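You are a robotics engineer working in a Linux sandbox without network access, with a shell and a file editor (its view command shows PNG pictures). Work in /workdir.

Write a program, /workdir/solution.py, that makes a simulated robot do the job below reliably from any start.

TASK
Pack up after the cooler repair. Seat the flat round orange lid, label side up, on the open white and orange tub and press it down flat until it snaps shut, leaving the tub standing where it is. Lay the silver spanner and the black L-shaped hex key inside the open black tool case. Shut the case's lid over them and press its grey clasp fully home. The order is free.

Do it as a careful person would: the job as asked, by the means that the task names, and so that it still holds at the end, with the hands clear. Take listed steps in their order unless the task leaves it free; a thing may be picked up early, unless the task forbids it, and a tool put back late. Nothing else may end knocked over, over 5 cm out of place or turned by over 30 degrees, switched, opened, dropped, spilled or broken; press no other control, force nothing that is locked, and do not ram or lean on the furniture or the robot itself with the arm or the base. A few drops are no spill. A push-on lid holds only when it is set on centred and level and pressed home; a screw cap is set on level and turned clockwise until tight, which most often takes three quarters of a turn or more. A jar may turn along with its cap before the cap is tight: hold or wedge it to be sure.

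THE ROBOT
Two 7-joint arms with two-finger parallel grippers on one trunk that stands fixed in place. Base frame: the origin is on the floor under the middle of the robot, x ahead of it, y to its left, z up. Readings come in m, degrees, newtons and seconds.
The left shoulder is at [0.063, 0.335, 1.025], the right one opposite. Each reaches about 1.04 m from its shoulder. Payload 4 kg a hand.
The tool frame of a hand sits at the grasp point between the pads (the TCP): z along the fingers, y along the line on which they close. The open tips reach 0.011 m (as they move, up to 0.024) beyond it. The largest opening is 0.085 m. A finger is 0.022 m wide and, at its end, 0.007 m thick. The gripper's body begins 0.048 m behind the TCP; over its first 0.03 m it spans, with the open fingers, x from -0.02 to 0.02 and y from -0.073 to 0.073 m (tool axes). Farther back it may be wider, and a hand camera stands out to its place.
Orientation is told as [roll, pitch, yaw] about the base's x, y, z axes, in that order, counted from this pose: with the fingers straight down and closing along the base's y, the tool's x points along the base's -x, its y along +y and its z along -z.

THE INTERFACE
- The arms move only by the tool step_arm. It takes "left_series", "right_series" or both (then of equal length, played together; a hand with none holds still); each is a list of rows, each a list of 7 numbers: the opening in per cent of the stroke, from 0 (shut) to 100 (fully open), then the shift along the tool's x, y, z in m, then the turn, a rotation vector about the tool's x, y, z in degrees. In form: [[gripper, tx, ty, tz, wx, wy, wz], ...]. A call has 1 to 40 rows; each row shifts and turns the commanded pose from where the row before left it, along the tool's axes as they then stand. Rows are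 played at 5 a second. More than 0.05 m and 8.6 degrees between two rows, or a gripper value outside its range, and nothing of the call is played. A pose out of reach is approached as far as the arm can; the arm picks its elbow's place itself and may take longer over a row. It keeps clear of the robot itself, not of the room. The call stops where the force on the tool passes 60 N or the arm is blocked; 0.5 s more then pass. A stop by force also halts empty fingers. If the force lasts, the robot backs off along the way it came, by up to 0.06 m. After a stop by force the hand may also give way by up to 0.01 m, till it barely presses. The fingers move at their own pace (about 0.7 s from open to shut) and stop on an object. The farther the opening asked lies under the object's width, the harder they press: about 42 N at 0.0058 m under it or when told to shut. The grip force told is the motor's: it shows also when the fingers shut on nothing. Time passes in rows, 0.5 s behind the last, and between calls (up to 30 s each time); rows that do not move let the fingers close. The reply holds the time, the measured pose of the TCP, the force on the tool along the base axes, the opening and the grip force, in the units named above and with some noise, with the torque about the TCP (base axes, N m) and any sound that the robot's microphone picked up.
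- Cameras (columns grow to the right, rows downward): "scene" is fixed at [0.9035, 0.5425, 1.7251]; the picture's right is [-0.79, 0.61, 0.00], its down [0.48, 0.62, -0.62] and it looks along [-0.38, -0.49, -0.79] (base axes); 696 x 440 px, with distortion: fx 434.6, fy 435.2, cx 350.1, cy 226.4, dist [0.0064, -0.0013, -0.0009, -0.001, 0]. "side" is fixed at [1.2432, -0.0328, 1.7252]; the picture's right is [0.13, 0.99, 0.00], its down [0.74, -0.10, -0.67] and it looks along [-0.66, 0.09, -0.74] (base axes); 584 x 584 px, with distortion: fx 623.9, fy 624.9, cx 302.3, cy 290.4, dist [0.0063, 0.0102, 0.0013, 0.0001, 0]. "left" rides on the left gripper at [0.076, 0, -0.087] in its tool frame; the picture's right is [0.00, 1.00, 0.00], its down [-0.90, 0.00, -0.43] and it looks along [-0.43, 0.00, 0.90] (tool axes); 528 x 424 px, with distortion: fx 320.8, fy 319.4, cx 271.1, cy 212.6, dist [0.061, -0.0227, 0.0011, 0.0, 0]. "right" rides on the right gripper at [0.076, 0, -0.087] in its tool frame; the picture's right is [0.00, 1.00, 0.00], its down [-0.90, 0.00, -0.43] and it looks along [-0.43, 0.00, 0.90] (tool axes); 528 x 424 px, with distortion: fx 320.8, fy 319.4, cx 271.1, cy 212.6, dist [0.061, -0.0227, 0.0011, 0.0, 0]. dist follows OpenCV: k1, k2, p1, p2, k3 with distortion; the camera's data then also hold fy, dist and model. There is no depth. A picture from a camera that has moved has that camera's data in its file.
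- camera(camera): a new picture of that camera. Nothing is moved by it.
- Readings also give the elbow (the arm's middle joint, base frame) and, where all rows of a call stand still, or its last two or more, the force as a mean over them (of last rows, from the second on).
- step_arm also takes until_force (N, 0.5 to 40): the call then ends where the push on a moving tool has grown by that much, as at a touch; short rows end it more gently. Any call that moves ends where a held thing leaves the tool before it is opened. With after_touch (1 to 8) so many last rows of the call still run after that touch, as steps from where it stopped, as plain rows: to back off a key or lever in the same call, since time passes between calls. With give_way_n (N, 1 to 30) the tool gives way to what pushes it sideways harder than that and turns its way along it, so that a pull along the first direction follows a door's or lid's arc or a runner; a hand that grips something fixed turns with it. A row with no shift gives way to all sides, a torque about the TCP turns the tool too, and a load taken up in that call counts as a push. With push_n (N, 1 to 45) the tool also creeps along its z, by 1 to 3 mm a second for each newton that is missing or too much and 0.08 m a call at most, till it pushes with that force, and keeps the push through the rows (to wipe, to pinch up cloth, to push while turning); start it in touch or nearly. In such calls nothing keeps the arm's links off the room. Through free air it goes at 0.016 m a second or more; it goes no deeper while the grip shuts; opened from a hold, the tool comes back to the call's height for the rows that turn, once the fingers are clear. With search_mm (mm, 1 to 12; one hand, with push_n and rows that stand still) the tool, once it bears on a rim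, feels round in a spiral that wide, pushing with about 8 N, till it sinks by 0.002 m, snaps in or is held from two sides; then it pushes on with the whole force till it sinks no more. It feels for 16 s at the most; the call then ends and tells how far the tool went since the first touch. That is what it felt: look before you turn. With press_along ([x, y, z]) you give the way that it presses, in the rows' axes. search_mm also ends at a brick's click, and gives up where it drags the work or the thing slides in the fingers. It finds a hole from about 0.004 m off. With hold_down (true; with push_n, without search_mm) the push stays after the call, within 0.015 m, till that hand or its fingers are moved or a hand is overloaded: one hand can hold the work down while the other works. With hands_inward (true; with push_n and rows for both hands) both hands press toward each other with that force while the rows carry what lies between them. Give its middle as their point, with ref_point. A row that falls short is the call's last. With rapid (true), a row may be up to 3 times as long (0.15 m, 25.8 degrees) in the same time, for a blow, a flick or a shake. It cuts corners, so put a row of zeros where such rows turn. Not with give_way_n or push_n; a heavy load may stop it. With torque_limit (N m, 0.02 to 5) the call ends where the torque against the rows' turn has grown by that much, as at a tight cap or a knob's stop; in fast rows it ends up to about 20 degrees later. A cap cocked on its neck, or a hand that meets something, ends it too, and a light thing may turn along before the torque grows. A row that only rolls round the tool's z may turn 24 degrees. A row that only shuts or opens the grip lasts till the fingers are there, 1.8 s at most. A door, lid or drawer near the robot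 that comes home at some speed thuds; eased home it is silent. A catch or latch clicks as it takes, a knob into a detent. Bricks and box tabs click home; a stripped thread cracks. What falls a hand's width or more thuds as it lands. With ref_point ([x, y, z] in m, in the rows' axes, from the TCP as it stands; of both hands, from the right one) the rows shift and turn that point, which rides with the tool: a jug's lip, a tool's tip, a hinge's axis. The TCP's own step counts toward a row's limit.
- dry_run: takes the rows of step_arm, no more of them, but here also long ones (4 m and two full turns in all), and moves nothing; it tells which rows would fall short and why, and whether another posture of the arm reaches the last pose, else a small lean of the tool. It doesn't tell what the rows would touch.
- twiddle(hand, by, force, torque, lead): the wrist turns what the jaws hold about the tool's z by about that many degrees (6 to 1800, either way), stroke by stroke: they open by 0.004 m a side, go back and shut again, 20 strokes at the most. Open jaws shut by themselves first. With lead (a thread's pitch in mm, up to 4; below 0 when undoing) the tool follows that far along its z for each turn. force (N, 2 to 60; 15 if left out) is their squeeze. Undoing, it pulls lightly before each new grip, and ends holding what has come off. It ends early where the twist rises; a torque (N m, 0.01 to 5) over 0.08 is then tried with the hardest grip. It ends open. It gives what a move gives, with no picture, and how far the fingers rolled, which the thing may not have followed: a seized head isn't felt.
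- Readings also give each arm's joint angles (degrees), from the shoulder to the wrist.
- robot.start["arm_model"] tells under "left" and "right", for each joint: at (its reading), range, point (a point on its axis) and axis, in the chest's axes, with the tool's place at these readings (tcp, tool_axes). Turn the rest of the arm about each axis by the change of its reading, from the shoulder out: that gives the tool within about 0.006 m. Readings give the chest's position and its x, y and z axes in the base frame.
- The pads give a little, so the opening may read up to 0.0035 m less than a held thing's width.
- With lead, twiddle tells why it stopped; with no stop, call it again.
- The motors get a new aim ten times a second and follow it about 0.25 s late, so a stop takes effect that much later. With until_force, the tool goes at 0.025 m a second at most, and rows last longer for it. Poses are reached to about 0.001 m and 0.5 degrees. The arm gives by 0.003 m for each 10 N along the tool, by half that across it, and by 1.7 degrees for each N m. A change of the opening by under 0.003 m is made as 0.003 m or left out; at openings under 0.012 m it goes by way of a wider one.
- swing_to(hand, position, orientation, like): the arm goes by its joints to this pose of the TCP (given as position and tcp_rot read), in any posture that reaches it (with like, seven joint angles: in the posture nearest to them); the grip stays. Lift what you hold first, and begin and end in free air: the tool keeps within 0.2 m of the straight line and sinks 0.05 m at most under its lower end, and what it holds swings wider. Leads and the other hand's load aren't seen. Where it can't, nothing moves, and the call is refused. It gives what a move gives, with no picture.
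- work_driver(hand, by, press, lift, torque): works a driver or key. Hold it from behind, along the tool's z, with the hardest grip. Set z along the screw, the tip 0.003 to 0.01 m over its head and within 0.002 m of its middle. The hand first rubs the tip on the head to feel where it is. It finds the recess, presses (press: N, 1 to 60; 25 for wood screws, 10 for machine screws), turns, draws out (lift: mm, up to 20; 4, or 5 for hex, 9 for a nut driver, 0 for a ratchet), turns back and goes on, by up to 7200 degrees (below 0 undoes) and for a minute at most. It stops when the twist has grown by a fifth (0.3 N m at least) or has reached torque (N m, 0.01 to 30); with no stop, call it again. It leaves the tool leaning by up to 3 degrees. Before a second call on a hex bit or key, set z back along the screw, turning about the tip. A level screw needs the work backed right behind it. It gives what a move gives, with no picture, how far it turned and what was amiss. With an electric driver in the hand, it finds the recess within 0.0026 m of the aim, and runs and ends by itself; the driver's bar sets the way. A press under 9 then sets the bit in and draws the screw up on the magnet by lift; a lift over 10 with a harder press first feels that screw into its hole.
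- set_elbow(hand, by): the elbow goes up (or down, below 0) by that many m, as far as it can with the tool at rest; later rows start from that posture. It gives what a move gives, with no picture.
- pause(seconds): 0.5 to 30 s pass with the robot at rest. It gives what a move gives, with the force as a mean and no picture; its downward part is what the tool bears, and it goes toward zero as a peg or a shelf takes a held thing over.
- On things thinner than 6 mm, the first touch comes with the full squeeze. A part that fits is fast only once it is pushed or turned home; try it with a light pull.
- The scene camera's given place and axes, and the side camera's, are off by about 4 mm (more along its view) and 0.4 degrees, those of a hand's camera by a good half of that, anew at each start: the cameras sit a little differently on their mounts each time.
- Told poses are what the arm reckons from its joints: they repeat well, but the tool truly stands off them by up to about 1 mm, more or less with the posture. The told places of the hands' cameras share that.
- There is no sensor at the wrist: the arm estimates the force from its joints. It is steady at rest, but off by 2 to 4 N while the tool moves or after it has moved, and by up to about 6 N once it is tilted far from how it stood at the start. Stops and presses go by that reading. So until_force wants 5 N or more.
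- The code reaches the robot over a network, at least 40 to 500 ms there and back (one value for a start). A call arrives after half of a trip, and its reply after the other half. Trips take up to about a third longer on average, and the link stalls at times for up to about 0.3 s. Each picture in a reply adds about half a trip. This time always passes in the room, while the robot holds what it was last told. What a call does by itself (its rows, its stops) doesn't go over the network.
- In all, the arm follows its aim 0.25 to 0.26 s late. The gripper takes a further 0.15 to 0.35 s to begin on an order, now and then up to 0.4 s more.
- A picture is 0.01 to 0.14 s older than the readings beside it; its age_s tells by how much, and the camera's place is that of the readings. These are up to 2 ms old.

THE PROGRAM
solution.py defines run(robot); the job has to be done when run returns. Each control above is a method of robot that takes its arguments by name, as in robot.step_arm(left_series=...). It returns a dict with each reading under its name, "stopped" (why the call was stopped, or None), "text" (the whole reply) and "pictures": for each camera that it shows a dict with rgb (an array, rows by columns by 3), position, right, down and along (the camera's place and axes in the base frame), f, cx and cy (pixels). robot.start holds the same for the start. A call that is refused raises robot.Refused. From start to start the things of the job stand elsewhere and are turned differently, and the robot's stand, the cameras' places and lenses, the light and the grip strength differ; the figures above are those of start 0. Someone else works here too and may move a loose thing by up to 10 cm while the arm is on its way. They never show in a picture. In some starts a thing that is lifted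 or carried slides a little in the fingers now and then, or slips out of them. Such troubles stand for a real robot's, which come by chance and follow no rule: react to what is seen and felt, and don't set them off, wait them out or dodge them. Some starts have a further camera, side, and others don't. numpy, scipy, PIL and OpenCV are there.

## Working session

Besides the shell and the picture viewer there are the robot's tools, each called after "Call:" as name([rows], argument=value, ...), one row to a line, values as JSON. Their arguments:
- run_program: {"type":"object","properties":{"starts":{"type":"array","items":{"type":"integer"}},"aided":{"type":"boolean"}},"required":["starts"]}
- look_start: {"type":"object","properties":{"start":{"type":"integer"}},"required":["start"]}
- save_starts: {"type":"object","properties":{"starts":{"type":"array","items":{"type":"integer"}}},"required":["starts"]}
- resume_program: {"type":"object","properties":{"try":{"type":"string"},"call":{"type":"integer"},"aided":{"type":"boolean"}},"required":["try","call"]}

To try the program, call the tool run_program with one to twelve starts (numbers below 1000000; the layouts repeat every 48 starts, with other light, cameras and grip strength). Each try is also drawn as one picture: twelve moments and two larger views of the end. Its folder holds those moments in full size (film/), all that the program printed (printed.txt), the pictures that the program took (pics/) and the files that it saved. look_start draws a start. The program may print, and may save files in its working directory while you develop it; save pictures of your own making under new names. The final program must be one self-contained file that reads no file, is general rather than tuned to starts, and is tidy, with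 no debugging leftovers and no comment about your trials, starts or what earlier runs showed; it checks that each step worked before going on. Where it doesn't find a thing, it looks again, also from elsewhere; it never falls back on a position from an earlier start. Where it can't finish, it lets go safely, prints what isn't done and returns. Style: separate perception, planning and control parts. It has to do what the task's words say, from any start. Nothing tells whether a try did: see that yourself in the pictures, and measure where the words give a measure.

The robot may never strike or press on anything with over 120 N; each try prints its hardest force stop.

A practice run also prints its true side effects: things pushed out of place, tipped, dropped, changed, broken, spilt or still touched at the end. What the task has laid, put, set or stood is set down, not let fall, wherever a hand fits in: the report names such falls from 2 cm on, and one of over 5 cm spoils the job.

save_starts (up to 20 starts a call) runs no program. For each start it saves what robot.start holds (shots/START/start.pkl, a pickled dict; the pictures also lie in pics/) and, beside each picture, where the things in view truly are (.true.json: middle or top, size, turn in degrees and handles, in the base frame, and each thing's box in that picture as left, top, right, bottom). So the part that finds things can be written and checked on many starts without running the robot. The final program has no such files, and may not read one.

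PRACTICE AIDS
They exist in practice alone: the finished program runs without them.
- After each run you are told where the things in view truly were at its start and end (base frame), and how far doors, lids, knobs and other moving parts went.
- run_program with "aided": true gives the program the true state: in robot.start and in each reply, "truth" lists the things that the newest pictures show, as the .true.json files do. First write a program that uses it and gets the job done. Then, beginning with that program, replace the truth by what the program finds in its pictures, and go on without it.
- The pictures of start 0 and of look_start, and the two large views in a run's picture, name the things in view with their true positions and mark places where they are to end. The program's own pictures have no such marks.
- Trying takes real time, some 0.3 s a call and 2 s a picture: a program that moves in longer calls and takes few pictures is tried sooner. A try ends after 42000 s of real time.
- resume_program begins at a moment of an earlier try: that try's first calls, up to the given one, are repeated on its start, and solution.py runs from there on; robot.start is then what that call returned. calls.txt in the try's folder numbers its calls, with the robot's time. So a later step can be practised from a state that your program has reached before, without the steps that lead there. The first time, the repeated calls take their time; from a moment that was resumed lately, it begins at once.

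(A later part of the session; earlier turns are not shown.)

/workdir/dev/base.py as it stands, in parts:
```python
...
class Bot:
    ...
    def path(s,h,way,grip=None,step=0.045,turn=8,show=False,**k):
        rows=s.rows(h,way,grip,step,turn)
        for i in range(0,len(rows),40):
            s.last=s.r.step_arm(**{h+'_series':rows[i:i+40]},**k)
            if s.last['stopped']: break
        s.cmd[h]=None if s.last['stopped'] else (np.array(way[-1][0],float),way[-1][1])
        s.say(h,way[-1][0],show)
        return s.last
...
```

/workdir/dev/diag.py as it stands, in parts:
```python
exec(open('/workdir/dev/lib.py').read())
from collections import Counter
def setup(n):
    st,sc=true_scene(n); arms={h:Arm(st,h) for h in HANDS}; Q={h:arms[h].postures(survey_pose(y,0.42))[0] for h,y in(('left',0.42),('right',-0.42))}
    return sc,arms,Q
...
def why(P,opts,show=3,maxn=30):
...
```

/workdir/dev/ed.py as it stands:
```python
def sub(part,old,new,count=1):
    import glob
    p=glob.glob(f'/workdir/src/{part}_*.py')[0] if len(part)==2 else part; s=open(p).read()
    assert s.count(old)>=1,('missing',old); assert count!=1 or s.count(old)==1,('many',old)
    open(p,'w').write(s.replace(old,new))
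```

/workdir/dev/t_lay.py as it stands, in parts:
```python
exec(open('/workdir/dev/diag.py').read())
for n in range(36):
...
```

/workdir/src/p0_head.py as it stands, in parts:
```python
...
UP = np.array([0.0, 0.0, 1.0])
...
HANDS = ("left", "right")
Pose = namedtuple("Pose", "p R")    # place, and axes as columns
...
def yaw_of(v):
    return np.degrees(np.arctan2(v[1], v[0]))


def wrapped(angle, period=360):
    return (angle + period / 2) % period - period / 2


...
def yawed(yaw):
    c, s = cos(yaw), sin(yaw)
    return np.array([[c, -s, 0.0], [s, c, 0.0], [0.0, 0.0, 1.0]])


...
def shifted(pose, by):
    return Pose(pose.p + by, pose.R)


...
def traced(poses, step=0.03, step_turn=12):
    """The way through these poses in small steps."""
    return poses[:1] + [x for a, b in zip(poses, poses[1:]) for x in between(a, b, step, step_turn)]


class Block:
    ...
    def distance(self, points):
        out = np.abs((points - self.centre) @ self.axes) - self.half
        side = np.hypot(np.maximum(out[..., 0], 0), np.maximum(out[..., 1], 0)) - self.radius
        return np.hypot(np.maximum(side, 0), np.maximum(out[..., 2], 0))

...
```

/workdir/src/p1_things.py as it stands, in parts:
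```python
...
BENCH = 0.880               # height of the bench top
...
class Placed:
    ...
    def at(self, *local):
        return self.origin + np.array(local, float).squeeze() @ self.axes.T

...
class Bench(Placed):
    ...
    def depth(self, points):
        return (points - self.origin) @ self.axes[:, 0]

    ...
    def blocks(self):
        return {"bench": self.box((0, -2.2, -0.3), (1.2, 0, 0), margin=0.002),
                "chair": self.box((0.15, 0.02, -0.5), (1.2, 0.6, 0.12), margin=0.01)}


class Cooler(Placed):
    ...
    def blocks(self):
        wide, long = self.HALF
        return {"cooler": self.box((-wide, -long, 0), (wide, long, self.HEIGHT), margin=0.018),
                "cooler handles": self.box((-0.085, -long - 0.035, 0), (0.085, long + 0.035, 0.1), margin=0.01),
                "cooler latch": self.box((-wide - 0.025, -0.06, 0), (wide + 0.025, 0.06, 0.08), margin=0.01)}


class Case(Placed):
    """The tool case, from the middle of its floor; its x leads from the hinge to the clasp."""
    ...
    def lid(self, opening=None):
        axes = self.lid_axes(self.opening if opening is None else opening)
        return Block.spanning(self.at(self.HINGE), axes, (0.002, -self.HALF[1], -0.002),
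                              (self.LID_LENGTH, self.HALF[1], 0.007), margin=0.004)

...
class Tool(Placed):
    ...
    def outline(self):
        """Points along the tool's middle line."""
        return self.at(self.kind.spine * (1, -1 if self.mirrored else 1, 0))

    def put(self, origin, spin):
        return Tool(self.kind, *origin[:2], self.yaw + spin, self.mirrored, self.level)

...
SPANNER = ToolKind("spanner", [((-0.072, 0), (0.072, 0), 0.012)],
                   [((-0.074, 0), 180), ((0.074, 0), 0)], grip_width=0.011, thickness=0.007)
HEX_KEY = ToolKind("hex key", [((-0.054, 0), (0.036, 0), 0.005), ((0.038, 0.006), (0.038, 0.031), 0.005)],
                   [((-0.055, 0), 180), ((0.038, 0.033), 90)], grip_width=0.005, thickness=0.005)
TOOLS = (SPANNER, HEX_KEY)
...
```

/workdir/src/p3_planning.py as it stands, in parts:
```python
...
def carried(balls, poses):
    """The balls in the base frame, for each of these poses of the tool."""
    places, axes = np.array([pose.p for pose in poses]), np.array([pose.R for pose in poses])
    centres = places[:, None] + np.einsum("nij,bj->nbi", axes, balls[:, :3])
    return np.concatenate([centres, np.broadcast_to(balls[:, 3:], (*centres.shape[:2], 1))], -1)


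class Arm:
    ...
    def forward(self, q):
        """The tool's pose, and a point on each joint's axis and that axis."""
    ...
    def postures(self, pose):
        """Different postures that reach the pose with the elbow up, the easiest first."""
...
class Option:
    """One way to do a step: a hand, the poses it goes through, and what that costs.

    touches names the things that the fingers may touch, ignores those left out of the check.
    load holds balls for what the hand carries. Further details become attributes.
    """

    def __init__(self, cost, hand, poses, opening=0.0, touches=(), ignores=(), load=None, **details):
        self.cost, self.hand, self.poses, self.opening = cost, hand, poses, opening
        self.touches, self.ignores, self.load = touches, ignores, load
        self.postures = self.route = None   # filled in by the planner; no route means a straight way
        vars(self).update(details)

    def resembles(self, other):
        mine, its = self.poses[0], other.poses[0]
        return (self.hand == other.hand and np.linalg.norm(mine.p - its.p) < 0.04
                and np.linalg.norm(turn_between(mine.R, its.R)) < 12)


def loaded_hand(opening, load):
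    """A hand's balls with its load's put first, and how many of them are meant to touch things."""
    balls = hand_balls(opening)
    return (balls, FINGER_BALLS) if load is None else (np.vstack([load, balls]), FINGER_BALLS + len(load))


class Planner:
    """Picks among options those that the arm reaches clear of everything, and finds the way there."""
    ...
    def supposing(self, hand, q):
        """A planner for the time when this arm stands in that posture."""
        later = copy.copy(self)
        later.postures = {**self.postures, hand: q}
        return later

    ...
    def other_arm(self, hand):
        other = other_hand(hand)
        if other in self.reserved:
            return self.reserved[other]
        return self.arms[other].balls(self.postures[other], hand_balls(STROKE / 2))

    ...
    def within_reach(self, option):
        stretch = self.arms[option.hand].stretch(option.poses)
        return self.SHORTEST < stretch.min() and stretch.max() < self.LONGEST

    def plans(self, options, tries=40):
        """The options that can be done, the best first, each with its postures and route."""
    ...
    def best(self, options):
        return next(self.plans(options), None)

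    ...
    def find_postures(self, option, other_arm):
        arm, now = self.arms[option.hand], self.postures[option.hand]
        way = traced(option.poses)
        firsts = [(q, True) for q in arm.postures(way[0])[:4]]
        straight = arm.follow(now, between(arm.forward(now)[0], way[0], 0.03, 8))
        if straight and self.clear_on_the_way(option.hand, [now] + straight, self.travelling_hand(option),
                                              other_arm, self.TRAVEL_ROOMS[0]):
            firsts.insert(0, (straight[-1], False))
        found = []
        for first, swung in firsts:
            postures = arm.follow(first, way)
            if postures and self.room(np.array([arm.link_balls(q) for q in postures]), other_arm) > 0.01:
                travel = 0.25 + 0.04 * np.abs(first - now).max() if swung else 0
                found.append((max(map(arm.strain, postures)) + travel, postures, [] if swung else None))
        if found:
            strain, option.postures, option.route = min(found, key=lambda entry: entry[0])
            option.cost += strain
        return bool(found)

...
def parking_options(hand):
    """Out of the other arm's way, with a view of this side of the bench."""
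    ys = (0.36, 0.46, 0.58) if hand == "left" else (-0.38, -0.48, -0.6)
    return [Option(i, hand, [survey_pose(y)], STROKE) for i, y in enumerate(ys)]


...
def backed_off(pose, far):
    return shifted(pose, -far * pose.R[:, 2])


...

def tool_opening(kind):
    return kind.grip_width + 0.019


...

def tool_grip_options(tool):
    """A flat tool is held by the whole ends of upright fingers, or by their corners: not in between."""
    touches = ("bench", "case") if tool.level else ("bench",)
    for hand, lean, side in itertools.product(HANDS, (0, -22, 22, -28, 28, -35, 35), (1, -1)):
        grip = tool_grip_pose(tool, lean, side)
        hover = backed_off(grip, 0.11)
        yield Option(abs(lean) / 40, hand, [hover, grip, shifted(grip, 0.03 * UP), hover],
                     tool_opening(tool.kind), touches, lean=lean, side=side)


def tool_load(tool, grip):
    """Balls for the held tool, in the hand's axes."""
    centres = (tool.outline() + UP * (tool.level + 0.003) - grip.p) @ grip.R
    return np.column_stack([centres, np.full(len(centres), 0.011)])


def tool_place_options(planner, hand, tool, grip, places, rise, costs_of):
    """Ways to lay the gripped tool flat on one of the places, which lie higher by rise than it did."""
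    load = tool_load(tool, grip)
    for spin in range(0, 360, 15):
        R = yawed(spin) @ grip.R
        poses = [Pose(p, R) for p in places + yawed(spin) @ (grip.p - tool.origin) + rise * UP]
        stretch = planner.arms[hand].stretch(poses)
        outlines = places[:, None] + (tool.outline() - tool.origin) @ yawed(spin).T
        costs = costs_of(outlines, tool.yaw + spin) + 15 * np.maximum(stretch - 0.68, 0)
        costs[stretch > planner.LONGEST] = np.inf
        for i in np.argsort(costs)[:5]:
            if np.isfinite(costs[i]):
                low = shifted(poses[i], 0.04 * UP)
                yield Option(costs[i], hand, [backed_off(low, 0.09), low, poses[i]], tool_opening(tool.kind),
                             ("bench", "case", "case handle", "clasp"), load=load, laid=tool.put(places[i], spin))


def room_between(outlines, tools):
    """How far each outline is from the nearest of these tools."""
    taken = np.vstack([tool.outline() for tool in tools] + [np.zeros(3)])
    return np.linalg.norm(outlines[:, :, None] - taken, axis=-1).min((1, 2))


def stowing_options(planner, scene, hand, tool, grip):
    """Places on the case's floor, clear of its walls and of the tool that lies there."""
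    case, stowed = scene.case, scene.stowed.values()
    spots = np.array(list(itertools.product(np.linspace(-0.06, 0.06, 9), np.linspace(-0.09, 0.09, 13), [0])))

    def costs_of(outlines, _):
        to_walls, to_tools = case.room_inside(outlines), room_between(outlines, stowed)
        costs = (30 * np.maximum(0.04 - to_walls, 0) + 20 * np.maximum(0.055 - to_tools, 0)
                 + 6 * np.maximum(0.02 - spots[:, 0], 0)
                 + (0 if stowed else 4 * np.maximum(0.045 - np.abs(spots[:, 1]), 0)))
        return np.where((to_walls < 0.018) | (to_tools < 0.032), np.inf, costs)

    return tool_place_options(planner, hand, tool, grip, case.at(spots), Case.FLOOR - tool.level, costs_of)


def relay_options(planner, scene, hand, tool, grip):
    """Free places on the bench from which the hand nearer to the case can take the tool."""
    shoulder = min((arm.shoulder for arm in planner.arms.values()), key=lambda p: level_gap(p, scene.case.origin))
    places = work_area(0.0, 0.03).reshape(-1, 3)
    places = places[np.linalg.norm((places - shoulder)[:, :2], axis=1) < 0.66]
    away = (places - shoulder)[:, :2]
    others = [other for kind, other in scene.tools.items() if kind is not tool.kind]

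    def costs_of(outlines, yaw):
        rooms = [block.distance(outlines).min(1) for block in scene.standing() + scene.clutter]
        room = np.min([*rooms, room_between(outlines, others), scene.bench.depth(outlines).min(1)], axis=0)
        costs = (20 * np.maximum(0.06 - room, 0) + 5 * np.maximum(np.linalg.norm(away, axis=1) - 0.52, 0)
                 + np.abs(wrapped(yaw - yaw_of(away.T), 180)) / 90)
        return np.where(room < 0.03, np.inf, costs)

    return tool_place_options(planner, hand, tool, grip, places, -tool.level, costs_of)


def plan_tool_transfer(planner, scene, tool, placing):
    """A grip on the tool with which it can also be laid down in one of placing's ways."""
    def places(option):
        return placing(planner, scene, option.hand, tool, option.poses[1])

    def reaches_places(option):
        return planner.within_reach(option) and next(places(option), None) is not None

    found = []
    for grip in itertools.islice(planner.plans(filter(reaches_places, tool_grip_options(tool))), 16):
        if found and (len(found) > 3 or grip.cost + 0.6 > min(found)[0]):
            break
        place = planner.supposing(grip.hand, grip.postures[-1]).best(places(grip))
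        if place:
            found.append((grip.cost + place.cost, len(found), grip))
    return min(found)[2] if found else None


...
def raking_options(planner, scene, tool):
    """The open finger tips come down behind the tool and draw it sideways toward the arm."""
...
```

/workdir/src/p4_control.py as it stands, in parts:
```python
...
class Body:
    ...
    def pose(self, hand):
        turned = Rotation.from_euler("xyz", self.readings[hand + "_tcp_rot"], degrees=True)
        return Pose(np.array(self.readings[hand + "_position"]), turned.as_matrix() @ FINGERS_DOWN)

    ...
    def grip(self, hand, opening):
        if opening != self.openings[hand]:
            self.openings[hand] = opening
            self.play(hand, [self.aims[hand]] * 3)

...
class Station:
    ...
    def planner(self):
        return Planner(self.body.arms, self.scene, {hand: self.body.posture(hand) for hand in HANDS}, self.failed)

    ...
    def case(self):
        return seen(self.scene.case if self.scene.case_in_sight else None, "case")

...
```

```bash
cd /workdir && cp -r src tmp/src_before_carry && cat > tmp/e1.py <<'E'
import sys; sys.path.insert(0,'/workdir/dev')
from ed import sub
sub('p3','''    touches names the things that the fingers may touch, ignores those left out of the check.
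    load holds balls for what the hand carries. Further details become attributes.
    """

    def __init__(self, cost, hand, poses, opening=0.0, touches=(), ignores=(), load=None, **details):
        self.cost, self.hand, self.poses, self.opening = cost, hand, poses, opening
        self.touches, self.ignores, self.load = touches, ignores, load
''','''    touches names the things that the fingers may touch, ignores those left out of the check.
    load holds balls for what the hand carries. swings tells whether the arm may swing into
    another posture on its way to the first pose. Further details become attributes.
    """

    def __init__(self, cost, hand, poses, opening=0.0, touches=(), ignores=(), load=None, swings=True, **details):
        self.cost, self.hand, self.poses, self.opening = cost, hand, poses, opening
        self.touches, self.ignores, self.load, self.swings = touches, ignores, load, swings
''')
sub('p3','''        firsts = [(q, True) for q in arm.postures(way[0])[:4]]
''','''        firsts = [(q, True) for q in arm.postures(way[0])[:4]] if option.swings else []
''')
sub('p3','''def tool_opening(kind):''','''CARRY_HEIGHT = 0.048    # just over the case's wall: a tool that slips does not fall far
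OVER_LID = 0.265


def tool_opening(kind):''')
sub('p3','''        hover = backed_off(grip, 0.11)
        yield Option(abs(lean) / 40, hand, [hover, grip, shifted(grip, 0.03 * UP), hover],
                     tool_opening(tool.kind), touches, lean=lean, side=side)
''','''        yield Option(abs(lean) / 40, hand, [backed_off(grip, 0.11), grip, lifted_tool(tool, grip)],
                     tool_opening(tool.kind), touches, lean=lean, side=side)
''')
sub('p3','''def tool_grip_options(tool):''','''def lifted_tool(tool, grip):
    return shifted(grip, (CARRY_HEIGHT - tool.level) * UP)


def tool_grip_options(tool):''')
s=open('/workdir/src/p3_planning.py').read()
a=s.index('def tool_place_options'); b=s.index('def room_between')
s=s[:a]+'''def carrying_ways(case, a, b):
    """Corner points of ways from a to b: straight, or else round an end of the case's lid, or over it."""
    yield np.array([a, b])
    if case.lid().distance(np.linspace(a, b, 12)).min() < 0.1:
        hinge, height = Case.HINGE[0], a[2] - BENCH
        for side, gap in itertools.product((1, -1), (0.06, 0.09, 0.125)):
            corners = case.at([(hinge + x * gap, side * (Case.HALF[1] + gap), height) for x in (-0.6, 0.6)])
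            behind = [(p - case.origin) @ case.axes[:, 0] < hinge for p in (a, b)]
            yield np.array([a, *corners[[1 - behind[0], 1 - behind[1]]], b])
        rise = (OVER_LID - CARRY_HEIGHT) * UP
        for start in (a, *case.at([(hinge - 0.12, y, height) for y in (-0.06, 0.06)])):
            yield np.array([a, start, start + rise, b + rise, b])


def fall_risk(bench, corners):
    """What a slip on this way would cost: a thing that falls far may bounce off the bench."""
    points = np.linspace(corners[:-1], corners[1:], 8)
    heights = points[..., 2] - BENCH
    near_edge = np.clip(1 - bench.depth(points) / (0.04 + 0.5 * heights), 0, 1.5)
    return (0.5 + 5 * heights + 30 * near_edge ** 2).mean(0) @ np.linalg.norm(np.diff(corners, axis=0), axis=1)


def turning_along(corners, R, angle):
    """Poses at these points that turn evenly about the vertical, from R on by the angle."""
    lengths = np.cumsum(np.linalg.norm(np.diff(corners, axis=0, prepend=corners[:1]), axis=1) + 1e-6)
    return [Pose(p, yawed(angle * length / lengths[-1]) @ R) for p, length in zip(corners, lengths)]


def tool_place_options(planner, scene, hand, tool, grip, places, level, costs_of):
    """Ways to carry the lifted tool to one of the places, whose level is given, and to lay it flat there."""
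    load, now = tool_load(tool, grip), planner.arms[hand].forward(planner.postures[hand])[0]
    for spin in range(0, 360, 15):
        R = yawed(spin) @ grip.R
        angle = wrapped(yaw_of(R[:, 1]) - yaw_of(now.R[:, 1]))
        poses = [Pose(p, R) for p in places + yawed(spin) @ (grip.p - tool.origin) + (level - tool.level) * UP]
        stretch = planner.arms[hand].stretch(poses)
        outlines = places[:, None] + (tool.outline() - tool.origin) @ yawed(spin).T
        costs = costs_of(outlines, tool.yaw + spin) + 15 * np.maximum(stretch - 0.68, 0) + abs(angle) / 400
        costs[stretch > planner.LONGEST] = np.inf
        for i in np.argsort(costs)[:min(3, np.isfinite(costs).sum())]:
            over = shifted(poses[i], (CARRY_HEIGHT - level) * UP)
            for corners in carrying_ways(scene.case, now.p, over.p):
                way = turning_along(corners, yawed(-angle) @ R, angle)
                yield Option(costs[i] + fall_risk(scene.bench, corners), hand,
                             [*way, poses[i], over, backed_off(over, 0.08)], tool_opening(tool.kind),
                             ("bench", "case", "case handle", "clasp"), load=load, swings=False,
                             laid=tool.put(places[i], spin))


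'''+s[b:]
open('/workdir/src/p3_planning.py','w').write(s)
sub('p3','tool_place_options(planner, hand, tool, grip, case.at(spots), Case.FLOOR - tool.level, costs_of)','tool_place_options(planner, scene, hand, tool, grip, case.at(spots), Case.FLOOR, costs_of)')
sub('p3','tool_place_options(planner, hand, tool, grip, places, -tool.level, costs_of)','tool_place_options(planner, scene, hand, tool, grip, places, 0.0, costs_of)')
sub('p3','''    def places(option):
        return placing(planner, scene, option.hand, tool, option.poses[1])

    def reaches_places(option):
        return planner.within_reach(option) and next(places(option), None) is not None
''','''    def places(option, planner):
        return placing(planner, scene, option.hand, tool, option.poses[1])

    def reaches_places(option):
        return planner.within_reach(option) and next(places(option, planner), None) is not None
''')
sub('p3','''        place = planner.supposing(grip.hand, grip.postures[-1]).best(places(grip))
''','''        later = planner.supposing(grip.hand, grip.postures[-1])
        place = later.best(places(grip, later))
''')
E
python3 tmp/e1.py; cat > dev/t_carry.py <<'E'
exec(open('/workdir/dev/diag.py').read())
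for n in map(int,sys.argv[1:]) if sys.argv[1:] else range(36):
    sc,arms,Q=setup(n); Q={h:arms[h].postures(parking_options(h)[0].poses[0])[0] for h in HANDS}; out=f'{n}'
    for k in TOOLS:
        t0=time.time(); tool=sc.tools[k]
        for hop in range(3):
            P=Planner(arms,sc,Q)
            for placing in(stowing_options,relay_options):
                g=plan_tool_transfer(P,sc,tool,placing)
                if g: break
            if not g:
                r=P.best(raking_options(P,sc,tool)); out+=' RAKE' if r else ' NONE'
                if not r: break
                tool=tool.put(tool.origin+(r.poses[3].p-r.poses[2].p)*(1,1,0)*0.85,0); sc.tools[k]=tool; continue
            L=P.supposing(g.hand,g.postures[-1]); p=L.best(placing(L,sc,g.hand,tool,g.poses[1])); c=np.array([x.p for x in p.poses[:-3]])
            out+=f" | {k.name[0]} {'relay ' if placing is relay_options else ''}{g.hand[0]} lean {g.lean} {'HIGH' if c[:,2].max()>BENCH+0.2 else 'round' if len(c)>2 else 'low'} risk {fall_risk(sc.bench,c):.1f} depth {sc.bench.depth(c).min():.2f} cost {g.cost:.1f}+{p.cost:.1f}"
            tool=p.laid
            if placing is stowing_options: sc.stowed[k]=tool; del sc.tools[k]; break
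            sc.tools[k]=tool
        out+=f' {time.time()-t0:.0f}s'
    print(out,flush=True)
E
(python3 dev/t_carry.py $(seq 0 17) > tmp/c1.txt 2>&1 & python3 dev/t_carry.py $(seq 18 35) > tmp/c2.txt 2>&1; wait); cat tmp/c1.txt tmp/c2.txt
```

```text
0 | s r lean 22 low risk 0.3 depth 0.18 cost 0.6+1.1 2s | h r lean 22 low risk 0.3 depth 0.10 cost 0.6+1.5 2s
1 | s r lean -35 low risk 0.5 depth 0.26 cost 0.9+3.0 1s | h r lean -35 low risk 0.4 depth 0.10 cost 0.9+2.2 1s
2 NONE 6s | h r lean -22 low risk 0.2 depth 0.11 cost 0.6+1.1 3s
3 | s r lean 35 HIGH risk 1.5 depth 0.12 cost 1.2+2.6 6s | h r lean 0 round risk 34.1 depth -0.17 cost 0.0+36.1 3s
4 | s r lean -22 low risk 0.3 depth 0.12 cost 0.6+1.2 1s | h r lean 22 low risk 0.5 depth 0.10 cost 0.6+1.5 3s
5 | s r lean 22 HIGH risk 1.3 depth 0.18 cost 0.6+2.3 6s | h r lean -35 HIGH risk 1.0 depth 0.16 cost 1.0+2.7 4s
6 | s r lean -22 round risk 0.7 depth 0.07 cost 0.6+1.6 3s | h r lean -22 round risk 0.5 depth 0.10 cost 0.6+2.0 3s
7 RAKE | s r lean -22 round risk 0.4 depth 0.16 cost 0.6+1.5 3s | h r lean 22 low risk 0.3 depth 0.18 cost 0.6+1.7 2s
8 | s l lean 28 round risk 1.0 depth 0.03 cost 0.8+2.7 6s | h relay r lean 0 low risk 0.4 depth 0.10 cost 0.1+0.8 | h relay r lean 0 low risk 0.0 depth 0.10 cost 0.1+0.3 | h relay r lean 0 low risk 0.0 depth 0.10 cost 0.1+0.3 24s
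9 | s r lean 0 low risk 0.4 depth 0.15 cost 0.0+1.2 1s | h r lean 0 low risk 0.3 depth 0.07 cost 0.0+1.7 3s
10 | s r lean 22 round risk 0.4 depth 0.18 cost 0.6+1.4 3s | h r lean -22 low risk 0.3 depth 0.16 cost 0.6+2.0 2s
11 | s r lean 22 HIGH risk 1.6 depth 0.16 cost 0.7+2.6 10s | h r lean -22 HIGH risk 3.3 depth 0.08 cost 0.7+4.7 5s
12 | s r lean 22 HIGH risk 1.7 depth 0.13 cost 0.6+2.7 6s | h r lean -28 HIGH risk 3.1 depth 0.09 cost 0.9+4.9 7s
13 | s r lean -22 round risk 0.4 depth 0.10 cost 0.6+1.4 3s | h r lean 22 round risk 0.5 depth 0.06 cost 0.6+1.7 2s
14 | s r lean 0 low risk 0.3 depth 0.21 cost 0.0+1.3 1s | h r lean 0 low risk 0.3 depth 0.08 cost 0.0+1.8 2s
15 NONE 6s | h r lean 35 low risk 0.5 depth 0.08 cost 1.0+1.7 2s
16 | s r lean 22 low risk 0.4 depth 0.23 cost 0.6+1.7 1s | h r lean 22 low risk 0.3 depth 0.27 cost 0.6+2.2 1s
17 | s r lean 0 low risk 0.4 depth 0.11 cost 0.4+1.4 1s | h r lean 0 low risk 0.6 depth 0.05 cost 0.1+2.2 4s
18 | s r lean -22 low risk 0.4 depth 0.24 cost 0.7+1.4 2s | h r lean 0 low risk 0.4 depth 0.12 cost 0.0+1.6 1s
19 | s r lean 0 round risk 1.5 depth 0.03 cost 0.1+2.9 5s RAKE | h r lean 22 round risk 5.4 depth -0.01 cost 0.7+7.1 2s
20 | s r lean 0 low risk 0.2 depth 0.17 cost 0.0+1.1 1s | h r lean 0 low risk 0.5 depth 0.12 cost 0.0+1.7 5s
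21 RAKE | s r lean 0 low risk 0.2 depth 0.10 cost 0.0+1.1 3s | h r lean 0 low risk 0.4 depth 0.06 cost 0.0+1.6 2s
22 | s r lean -22 HIGH risk 1.2 depth 0.21 cost 0.6+2.1 10s | h r lean -28 HIGH risk 1.1 depth 0.20 cost 0.8+2.6 6s
23 | s r lean -22 low risk 0.4 depth 0.19 cost 0.6+1.5 2s | h r lean 28 low risk 0.4 depth 0.27 cost 0.7+1.9 1s
24 RAKE | s r lean 0 round risk 0.3 depth 0.09 cost 0.6+1.2 4s | h r lean 0 round risk 0.4 depth 0.06 cost 0.0+2.2 2s
25 | s r lean 35 round risk 1.0 depth 0.05 cost 0.9+2.4 3s | h relay r lean 0 low risk 0.3 depth 0.10 cost 0.0+1.2 | h l lean 28 round risk 0.3 depth 0.08 cost 0.7+2.5 9s
26 | s r lean 22 low risk 0.3 depth 0.18 cost 0.6+1.3 2s | h r lean 0 low risk 0.4 depth 0.09 cost 0.0+1.7 1s
27 | s r lean 0 low risk 0.4 depth 0.16 cost 0.0+1.3 2s | h r lean 0 low risk 0.4 depth 0.07 cost 0.0+2.1 3s
28 RAKE | s r lean 22 low risk 0.4 depth 0.11 cost 0.6+1.3 12s | h r lean 0 low risk 0.4 depth 0.10 cost 0.0+1.6 6s
29 | s r lean 0 low risk 0.5 depth 0.21 cost 0.0+1.5 2s | h l lean 0 low risk 0.2 depth 0.15 cost 0.3+1.1 2s
30 | s r lean 0 low risk 0.2 depth 0.10 cost 0.0+1.5 5s | h r lean -22 low risk 0.3 depth 0.19 cost 0.6+1.5 3s
31 | s r lean 22 low risk 0.3 depth 0.15 cost 0.6+1.1 1s | h r lean 0 low risk 0.5 depth 0.08 cost 0.1+1.9 3s
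32 | s relay r lean 0 low risk 0.3 depth 0.05 cost 0.0+0.8 | s relay l lean 0 low risk 0.0 depth 0.10 cost 0.0+0.5 | s relay l lean 0 low risk 0.0 depth 0.10 cost 0.0+0.4 25s | h relay r lean 0 low risk 0.2 depth 0.10 cost 0.0+0.6 | h r lean 35 round risk 0.4 depth 0.10 cost 1.0+2.6 16s
33 | s r lean 22 low risk 0.4 depth 0.17 cost 0.6+1.2 2s | h r lean 0 low risk 0.3 depth 0.14 cost 0.1+2.3 2s
34 NONE 0s | h r lean 0 low risk 0.3 depth 0.18 cost 0.0+1.2 5s
35 | s relay r lean 22 low risk 0.4 depth 0.10 cost 0.6+2.0 | s l lean 22 low risk 0.2 depth 0.10 cost 0.6+1.1 5s | h r lean -22 low risk 0.3 depth 0.11 cost 0.6+2.1 2s
```

```bash
cd /workdir && cat > tmp/t_old.py <<'E'
src=open('/workdir/dev/lib.py').read().replace("/workdir/src/","/workdir/tmp/src_before_carry/")
exec(open('/workdir/dev/diag.py').read().replace("exec(open('/workdir/dev/lib.py').read())","exec(src)"))
for n in map(int,sys.argv[1:]):
    sc,arms,Q=setup(n); Q={h:arms[h].postures(parking_options(h)[0].poses[0])[0] for h in HANDS}; out=f'{n}'
    for k in TOOLS:
        t0=time.time(); tool=sc.tools[k]
        for hop in range(3):
            P=Planner(arms,sc,Q)
            for placing in(stowing_options,relay_options):
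                g=plan_tool_transfer(P,sc,tool,placing)
                if g: break
            if not g:
                r=P.best(raking_options(P,sc,tool)); out+=' RAKE' if r else ' NONE'
                if not r: break
                tool=tool.put(tool.origin+(r.poses[3].p-r.poses[2].p)*(1,1,0)*0.85,0); sc.tools[k]=tool; continue
            L=P.supposing(g.hand,g.postures[-1]); p=L.best(placing(L,sc,g.hand,tool,g.poses[1]))
            out+=f" | {k.name[0]} {'relay ' if placing is relay_options else ''}{g.hand[0]} lean {g.lean} side {g.side} swing {p.route is not None} cost {g.cost:.1f}+{p.cost:.1f} at {((p.laid.origin-sc.case.origin)@sc.case.axes)[:2].round(2)} {wrapped(p.laid.yaw-sc.case.yaw):.0f}"
            tool=p.laid
            if placing is stowing_options: sc.stowed[k]=tool; del sc.tools[k]; break
            sc.tools[k]=tool
        out+=f' {time.time()-t0:.0f}s'
    print(out,flush=True)
E
python3 tmp/t_old.py 2 15 34 28 8 32 3 35 19
```

```text
2 | s r lean -28 side -1 swing False cost 0.7+0.9 at [ 0.02 -0.01] -65 1s | h r lean -22 side -1 swing False cost 0.6+1.8 at [0.01 0.07] 133 1s
15 | s r lean 35 side 1 swing True cost 0.9+1.4 at [ 0.01 -0.02] 61 3s | h relay r lean 0 side 1 swing False cost 0.0+0.3 at [-0.17 -0.22] -2 | h relay r lean 0 side 1 swing False cost 0.0+0.4 at [-0.17 -0.22] -2 | h relay r lean 0 side 1 swing False cost 0.0+0.4 at [-0.17 -0.22] -2 12s
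34 NONE 0s | h r lean 0 side 1 swing True cost 0.0+1.0 at [ 0.02 -0.05] 28 3s
28 | s r lean 28 side 1 swing False cost 1.0+0.9 at [0.01 0.02] 64 2s | h r lean 0 side 1 swing True cost 0.0+1.6 at [ 0.02 -0.09] -2 3s
8 | s l lean 22 side 1 swing True cost 0.6+1.1 at [ 0.01 -0.01] -65 4s | h l lean 35 side 1 swing True cost 0.9+2.3 at [0.03 0.05] -76 4s
32 | s l lean 35 side 1 swing True cost 1.0+1.7 at [0.01 0.01] -61 10s | h relay r lean 0 side 1 swing True cost 0.0+0.5 at [-0.24 -0.05] -37 | h relay l lean 0 side 1 swing False cost 0.0+0.2 at [-0.26  0.37] -157 | h l lean -22 side -1 swing True cost 0.6+2.0 at [-0.   -0.04] 128 11s
3 | s r lean 22 side 1 swing True cost 0.9+1.0 at [ 0.01 -0.01] -65 4s | h r lean 0 side 1 swing True cost 0.0+1.8 at [0.02 0.07] -22 2s
35 | s r lean 22 side 1 swing True cost 0.6+1.0 at [0.01 0.02] 115 3s | h r lean -22 side -1 swing False cost 0.6+1.5 at [-0.03 -0.04] -75 2s
19 | s r lean 0 side 1 swing True cost 0.0+1.1 at [ 0.03 -0.  ] -97 3s RAKE | h r lean 0 side -1 swing True cost 0.3+1.4 at [-0.01  0.03] 80 4s
```

```bash
cd /workdir && cat > dev/t_why.py <<'E'
exec(open('/workdir/dev/diag.py').read())
for a in sys.argv[1:]:
    n=int(a[:-1]); k=SPANNER if a[-1]=='s' else HEX_KEY
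    sc,arms,Q=setup(n); Q={h:arms[h].postures(parking_options(h)[0].poses[0])[0] for h in HANDS}; tool=sc.tools[k]; P=Planner(arms,sc,Q)
    print('==',a,tool.origin.round(2),round(tool.yaw),'case',sc.case.origin.round(2),round(sc.case.yaw)); why(P,tool_grip_options(tool))
    for g in itertools.islice(P.plans(tool_grip_options(tool)),8):
        L=P.supposing(g.hand,g.postures[-1]); print(g.hand,g.lean,g.side,np.degrees(g.postures[-1]).round(),end=''); why(L,stowing_options(L,sc,g.hand,tool,g.poses[1]),1)
    print('rake',end=''); why(P,raking_options(P,sc,tool))
E
python3 dev/t_why.py 2s 15s 28s 34s 32s 3h
```

```text
== 2s [ 0.84 -0.46  0.88] -165 case [ 0.58 -0.09  0.88] -10
   {'far': 22, 'OK': 6} least stretch 0.656
right -28 1 [  -9.   57.   19.   39.  -33.   64. -139.]   {'case lid': 212, 'far': 109, 'cooler latch': 21} least stretch 0.691
      (np.float64(-0.0139), 'cooler latch', '0/23', (-0.054, -0.0, 0.056, 0.011), 'right', {})
right -28 -1 [ -9.  57.  20.  39. -35.  64.  41.]   {'case lid': 200, 'far': 109, 'cooler latch': 33} least stretch 0.691
      (np.float64(-0.0139), 'cooler latch', '0/24', (0.054, 0.0, 0.056, 0.011), 'right', {})
right -35 1 [  -8.   52.   20.   53.  -44.   52. -127.]   {'case lid': 212, 'far': 127, 'cooler latch': 20} least stretch 0.656
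      (np.float64(-0.0139), 'cooler latch', '0/23', (-0.05, -0.0, 0.063, 0.011), 'right', {})
right -35 -1 [ -8.  52.  20.  53. -44.  52.  52.]   {'case lid': 212, 'far': 127, 'cooler latch': 20} least stretch 0.656
      (np.float64(-0.0139), 'cooler latch', '0/23', (0.05, 0.0, 0.063, 0.011), 'right', {})
right -22 1 [ -11.   65.   16.   19.  -26.   78. -148.]   {'case lid': 41, 'cooler latch': 87, 'far': 160} least stretch 0.722
      (np.float64(-0.0138), 'cooler latch', '0/24', (-0.057, -0.0, 0.049, 0.011), 'right', {})
right -22 -1 [-10.  65.  20.  19. -30.  79.  32.]   {'case lid': 32, 'cooler latch': 96, 'far': 160} least stretch 0.722
      (np.float64(-0.0138), 'cooler latch', '0/24', (0.057, 0.0, 0.049, 0.011), 'right', {})
rake   {} least stretch 9.000
== 15s [ 0.75 -0.23  0.88] 10 case [0.79 0.11 0.88] -36
   {'far': 22, 'OK': 6} least stretch 0.542
right 28 1 [10. 38.  4. 76. -6. 38.  6.]   {'cooler': 29, 'far': 97, 'case lid': 17} least stretch 0.705
      (np.float64(-0.015), 'cooler', '0/24', (0.054, 0.0, 0.056, 0.011), 'right', {})
right 22 -1 [ 25.  44.  34.  67. 148. -55.  21.]   {'far': 71} least stretch 0.727
right 35 1 [10. 35.  3. 86. -8. 25.  9.]   {'case lid': 34, 'far': 105, 'cooler': 27} least stretch 0.673
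      (np.float64(-0.015), 'cooler', '0/24', (0.05, 0.0, 0.063, 0.011), 'right', {})
right 28 -1 [ 26.  41.  34.  76. 144. -44.  26.]   {'cooler': 21, 'far': 97, 'case lid': 25} least stretch 0.705
      (np.float64(-0.015), 'cooler', '0/24', (-0.054, -0.0, 0.056, 0.011), 'right', {})
right 35 -1 [ -9.  38. -27.  85.  35.  28. 155.]   {'case lid': 36, 'far': 105, 'cooler': 25} least stretch 0.673
      (np.float64(-0.015), 'cooler', '0/25', (-0.05, -0.0, 0.063, 0.011), 'right', {})
right 22 1 [10. 42.  5. 66. -5. 50.  5.]   {'far': 71} least stretch 0.727
rake   {} least stretch 9.000
== 28s [ 0.79 -0.44  0.88] -34 case [ 0.54 -0.1   0.88] 7
   {'far': 22, 'OK': 6} least stretch 0.605
right 35 1 [  4.  44.   9.  69.  19.  39. -44.]   {'case lid': 234, 'near': 6, 'cooler latch': 24, 'far': 42} least stretch 0.605
      (np.float64(-0.0058), 'cooler latch', '0/22', (0.05, -0.0, 0.063, 0.011), 'right', {})
right 35 -1 [  5.  44.  12.  69.  16.  39. 137.]   {'case lid': 235, 'near': 6, 'cooler latch': 23, 'far': 42} least stretch 0.605
      (np.float64(-0.0058), 'cooler latch', '0/22', (-0.05, 0.0, 0.063, 0.011), 'right', {})
right 28 1 [  2.  47.  11.  58.   7.  51. -34.]   {'case lid': 214, 'far': 37, 'cooler latch': 35, 'cooler': 2} least stretch 0.640
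      (np.float64(-0.0058), 'cooler latch', '0/23', (0.054, -0.0, 0.056, 0.011), 'right', {})
right 28 -1 [  4.  47.  15.  59.   4.  51. 148.]   {'case lid': 223, 'far': 37, 'cooler latch': 26, 'cooler': 2} least stretch 0.640
      (np.float64(-0.0058), 'cooler latch', '0/23', (-0.054, 0.0, 0.056, 0.011), 'right', {})
right 22 1 [  1.  51.  13.  47.  -0.  62. -28.]   {'cooler latch': 95, 'case lid': 48, 'far': 118} least stretch 0.670
      (np.float64(-0.0058), 'cooler latch', '0/23', (0.057, -0.0, 0.049, 0.011), 'right', {})
right 22 -1 [  2.  52.  18.  48.  -5.  62. 154.]   {'case lid': 57, 'cooler latch': 86, 'far': 118} least stretch 0.670
      (np.float64(-0.0058), 'cooler latch', '0/23', (-0.057, 0.0, 0.049, 0.011), 'right', {})
rake   {'far': 3, 'OK': 9} least stretch 0.687
== 34s [ 0.76 -0.17  0.88] -86 case [ 0.58 -0.1   0.88] 14
   {'far': 28} least stretch 0.753
rake   {} least stretch 9.000
== 32s [ 0.48 -0.15  0.88] -19 case [0.77 0.1  0.88] -3
   {'far': 6, 'OK': 20, 'postures': 2} least stretch 0.396
right 0 1 [ 15.  26. -12.  91.   6.  63. -47.]   {} least stretch 9.000
right 0 -1 [ 36.  26.  19.  92.  -9.  64. 146.]   {} least stretch 9.000
left 0 1 [ 37.  55. -38.  43.  31.  89. -43.]   {'far': 180} least stretch 0.751
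left 0 -1 [ 49.  51.   1.  44.  -1.  85. 151.]   {'far': 180} least stretch 0.751
left 22 1 [ 31.  45. -45.  74.  52.  63. -66.]   {'case lid': 125, 'cooler': 1, 'far': 208, 'tub': 26} least stretch 0.649
      (np.float64(-0.018), 'tub', '21/39', (0.0, 0.023, -0.009, 0.013), 'left', {})
right -22 1 [ 14.  38.  -2.  73. -11.  87. -32.]   {'case lid': 31, 'far': 159} least stretch 0.711
      (np.float64(-0.0266), 'case lid', '17/20', (0.056, 0.027, -0.15, 0.024), 'right', {})
right 22 1 [ 12.  21. -30. 107.  39.  49. -83.]   {'case lid': 24, 'far': 158, 'cooler': 8} least stretch 0.711
      (np.float64(-0.0082), 'cooler', '10/24', (0.057, 0.0, 0.049, 0.011), 'right', {})
right 22 -1 [ 36.  18.   2. 108.  25.  43. 110.]   {'case lid': 32, 'far': 158} least stretch 0.711
      (np.float64(-0.0267), 'case lid', '17/26', (0.056, 0.027, -0.15, 0.024), 'right', {})
rake   {} least stretch 9.000
== 3h [ 0.64 -0.32  0.88] 28 case [0.59 0.04 0.88] 80
   {'far': 20, 'OK': 8} least stretch 0.459
right 0 1 [ 7. 41. 12. 64. -8. 76. 32.]   {'case lid': 237, 'far': 432, 'OK': 30} least stretch 0.677
right 0 -1 [  -1.   41.   -5.   64.    4.   75. -156.]   {'case lid': 195, 'far': 432, 'postures': 30} least stretch 0.677
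      (np.float64(-0.0022), 'case lid', '21/32', (0.056, -0.027, -0.15, 0.024), 'right', {})
right 22 1 [  6.  29.  16.  90. -28.  46.  52.]   {'case lid': 194, 'far': 365, 'cooler': 10, 'OK': 30} least stretch 0.556
right 22 -1 [  -4.   29.    1.   90.  -18.   44. -136.]   {'case lid': 215, 'far': 365, 'postures': 30} least stretch 0.556
      (np.float64(-0.0002), 'case lid', '14/30', (-0.025, 0.031, 0.036, 0.011), 'right', {})
right 28 1 [  6.  27.  19.  97. -40.  41.  65.]   {'case lid': 255, 'cooler': 13, 'far': 243, 'OK': 30} least stretch 0.513
right 28 -1 [  -6.   27.    2.   96.  -29.   37. -124.]   {'case lid': 266, 'cooler': 10, 'far': 243, 'postures': 30} least stretch 0.513
      (np.float64(-0.0005), 'case lid', '12/31', (-0.024, 0.031, 0.04, 0.011), 'right', {})
right 35 1 [  7.  26.  23. 104. -59.  38.  84.]   {'case lid': 258, 'cooler': 16, 'far': 185, 'OK': 30} least stretch 0.473
right 35 -1 [  -7.   25.    4.  104.  -48.   31. -104.]   {'case lid': 266, 'cooler': 16, 'far': 185, 'postures': 30} least stretch 0.473
      (np.float64(-0.0007), 'case lid', '13/31', (-0.022, 0.031, 0.044, 0.011), 'right', {})
rake   {'far': 6, 'case lid': 12, 'OK': 6} least stretch 0.551
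```

```bash
cd /workdir && cat > tmp/e2.py <<'E'
import sys; sys.path.insert(0,'/workdir/dev')
from ed import sub
sub('p3','''    def room(self, balls, other_arm, touching=0, touches=(), ignores=()):
        """The least clearance of these balls (poses by balls by 4); the first ones may touch some things."""
        least = 1.0
        for name, block in self.blocks.items():
            if name not in ignores:
                mine = balls[:, touching:] if name in touches else balls
                least = min(least, (block.distance(mine[..., :3]) - mine[..., 3]).min() - block.margin)
        flat = balls.reshape(-1, 4)
        return min(least, (cdist(flat[:, :3], other_arm[:, :3]) - flat[:, 3:] - other_arm[:, 3]).min() - 0.015)
''','''    def rooms(self, balls, other_arm, touching=0, touches=(), ignores=()):
        """The clearance of these balls (poses by balls by 4) in each pose; the first ones may touch some things."""
        flat = balls.reshape(-1, 4)
        gaps = cdist(flat[:, :3], other_arm[:, :3]) - flat[:, 3:] - other_arm[:, 3]
        least = gaps.reshape(len(balls), -1).min(1) - 0.015
        for name, block in self.blocks.items():
            if name not in ignores:
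                mine = balls[:, touching:] if name in touches else balls
                least = np.minimum(least, (block.distance(mine[..., :3]) - mine[..., 3]).min(1) - block.margin)
        return least

    def room(self, *arguments):
        return self.rooms(*arguments).min()

    def rooms_at(self, option, poses):
        """The clearance of the option's hand in each of these poses."""
        balls, touching = loaded_hand(option.opening, option.load)
        return self.rooms(carried(balls, poses), self.other_arm(option.hand), touching, option.touches, option.ignores)

    def crowding(self, room):
        return 1.5 * np.maximum(1 - room / self.ENOUGH_ROOM, 0) ** 2
''')
sub('p3','''            balls, touching = loaded_hand(option.opening, option.load)
            room = self.room(carried(balls, traced(option.poses)), others[option.hand],
                             touching, option.touches, option.ignores)
            if room > 0:
                option.cost += 1.5 * max(1 - room / self.ENOUGH_ROOM, 0) ** 2 + 15 * max(stretch.max() - 0.7, 0)
''','''            balls, touching = loaded_hand(option.opening, option.load)
            room = self.room(carried(balls, traced(option.poses)), others[option.hand],
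                             touching, option.touches, option.ignores)
            if room > 0:
                option.cost += self.crowding(room) + 15 * max(stretch.max() - 0.7, 0)
''')
E
echo
```

```text
(no output)
```

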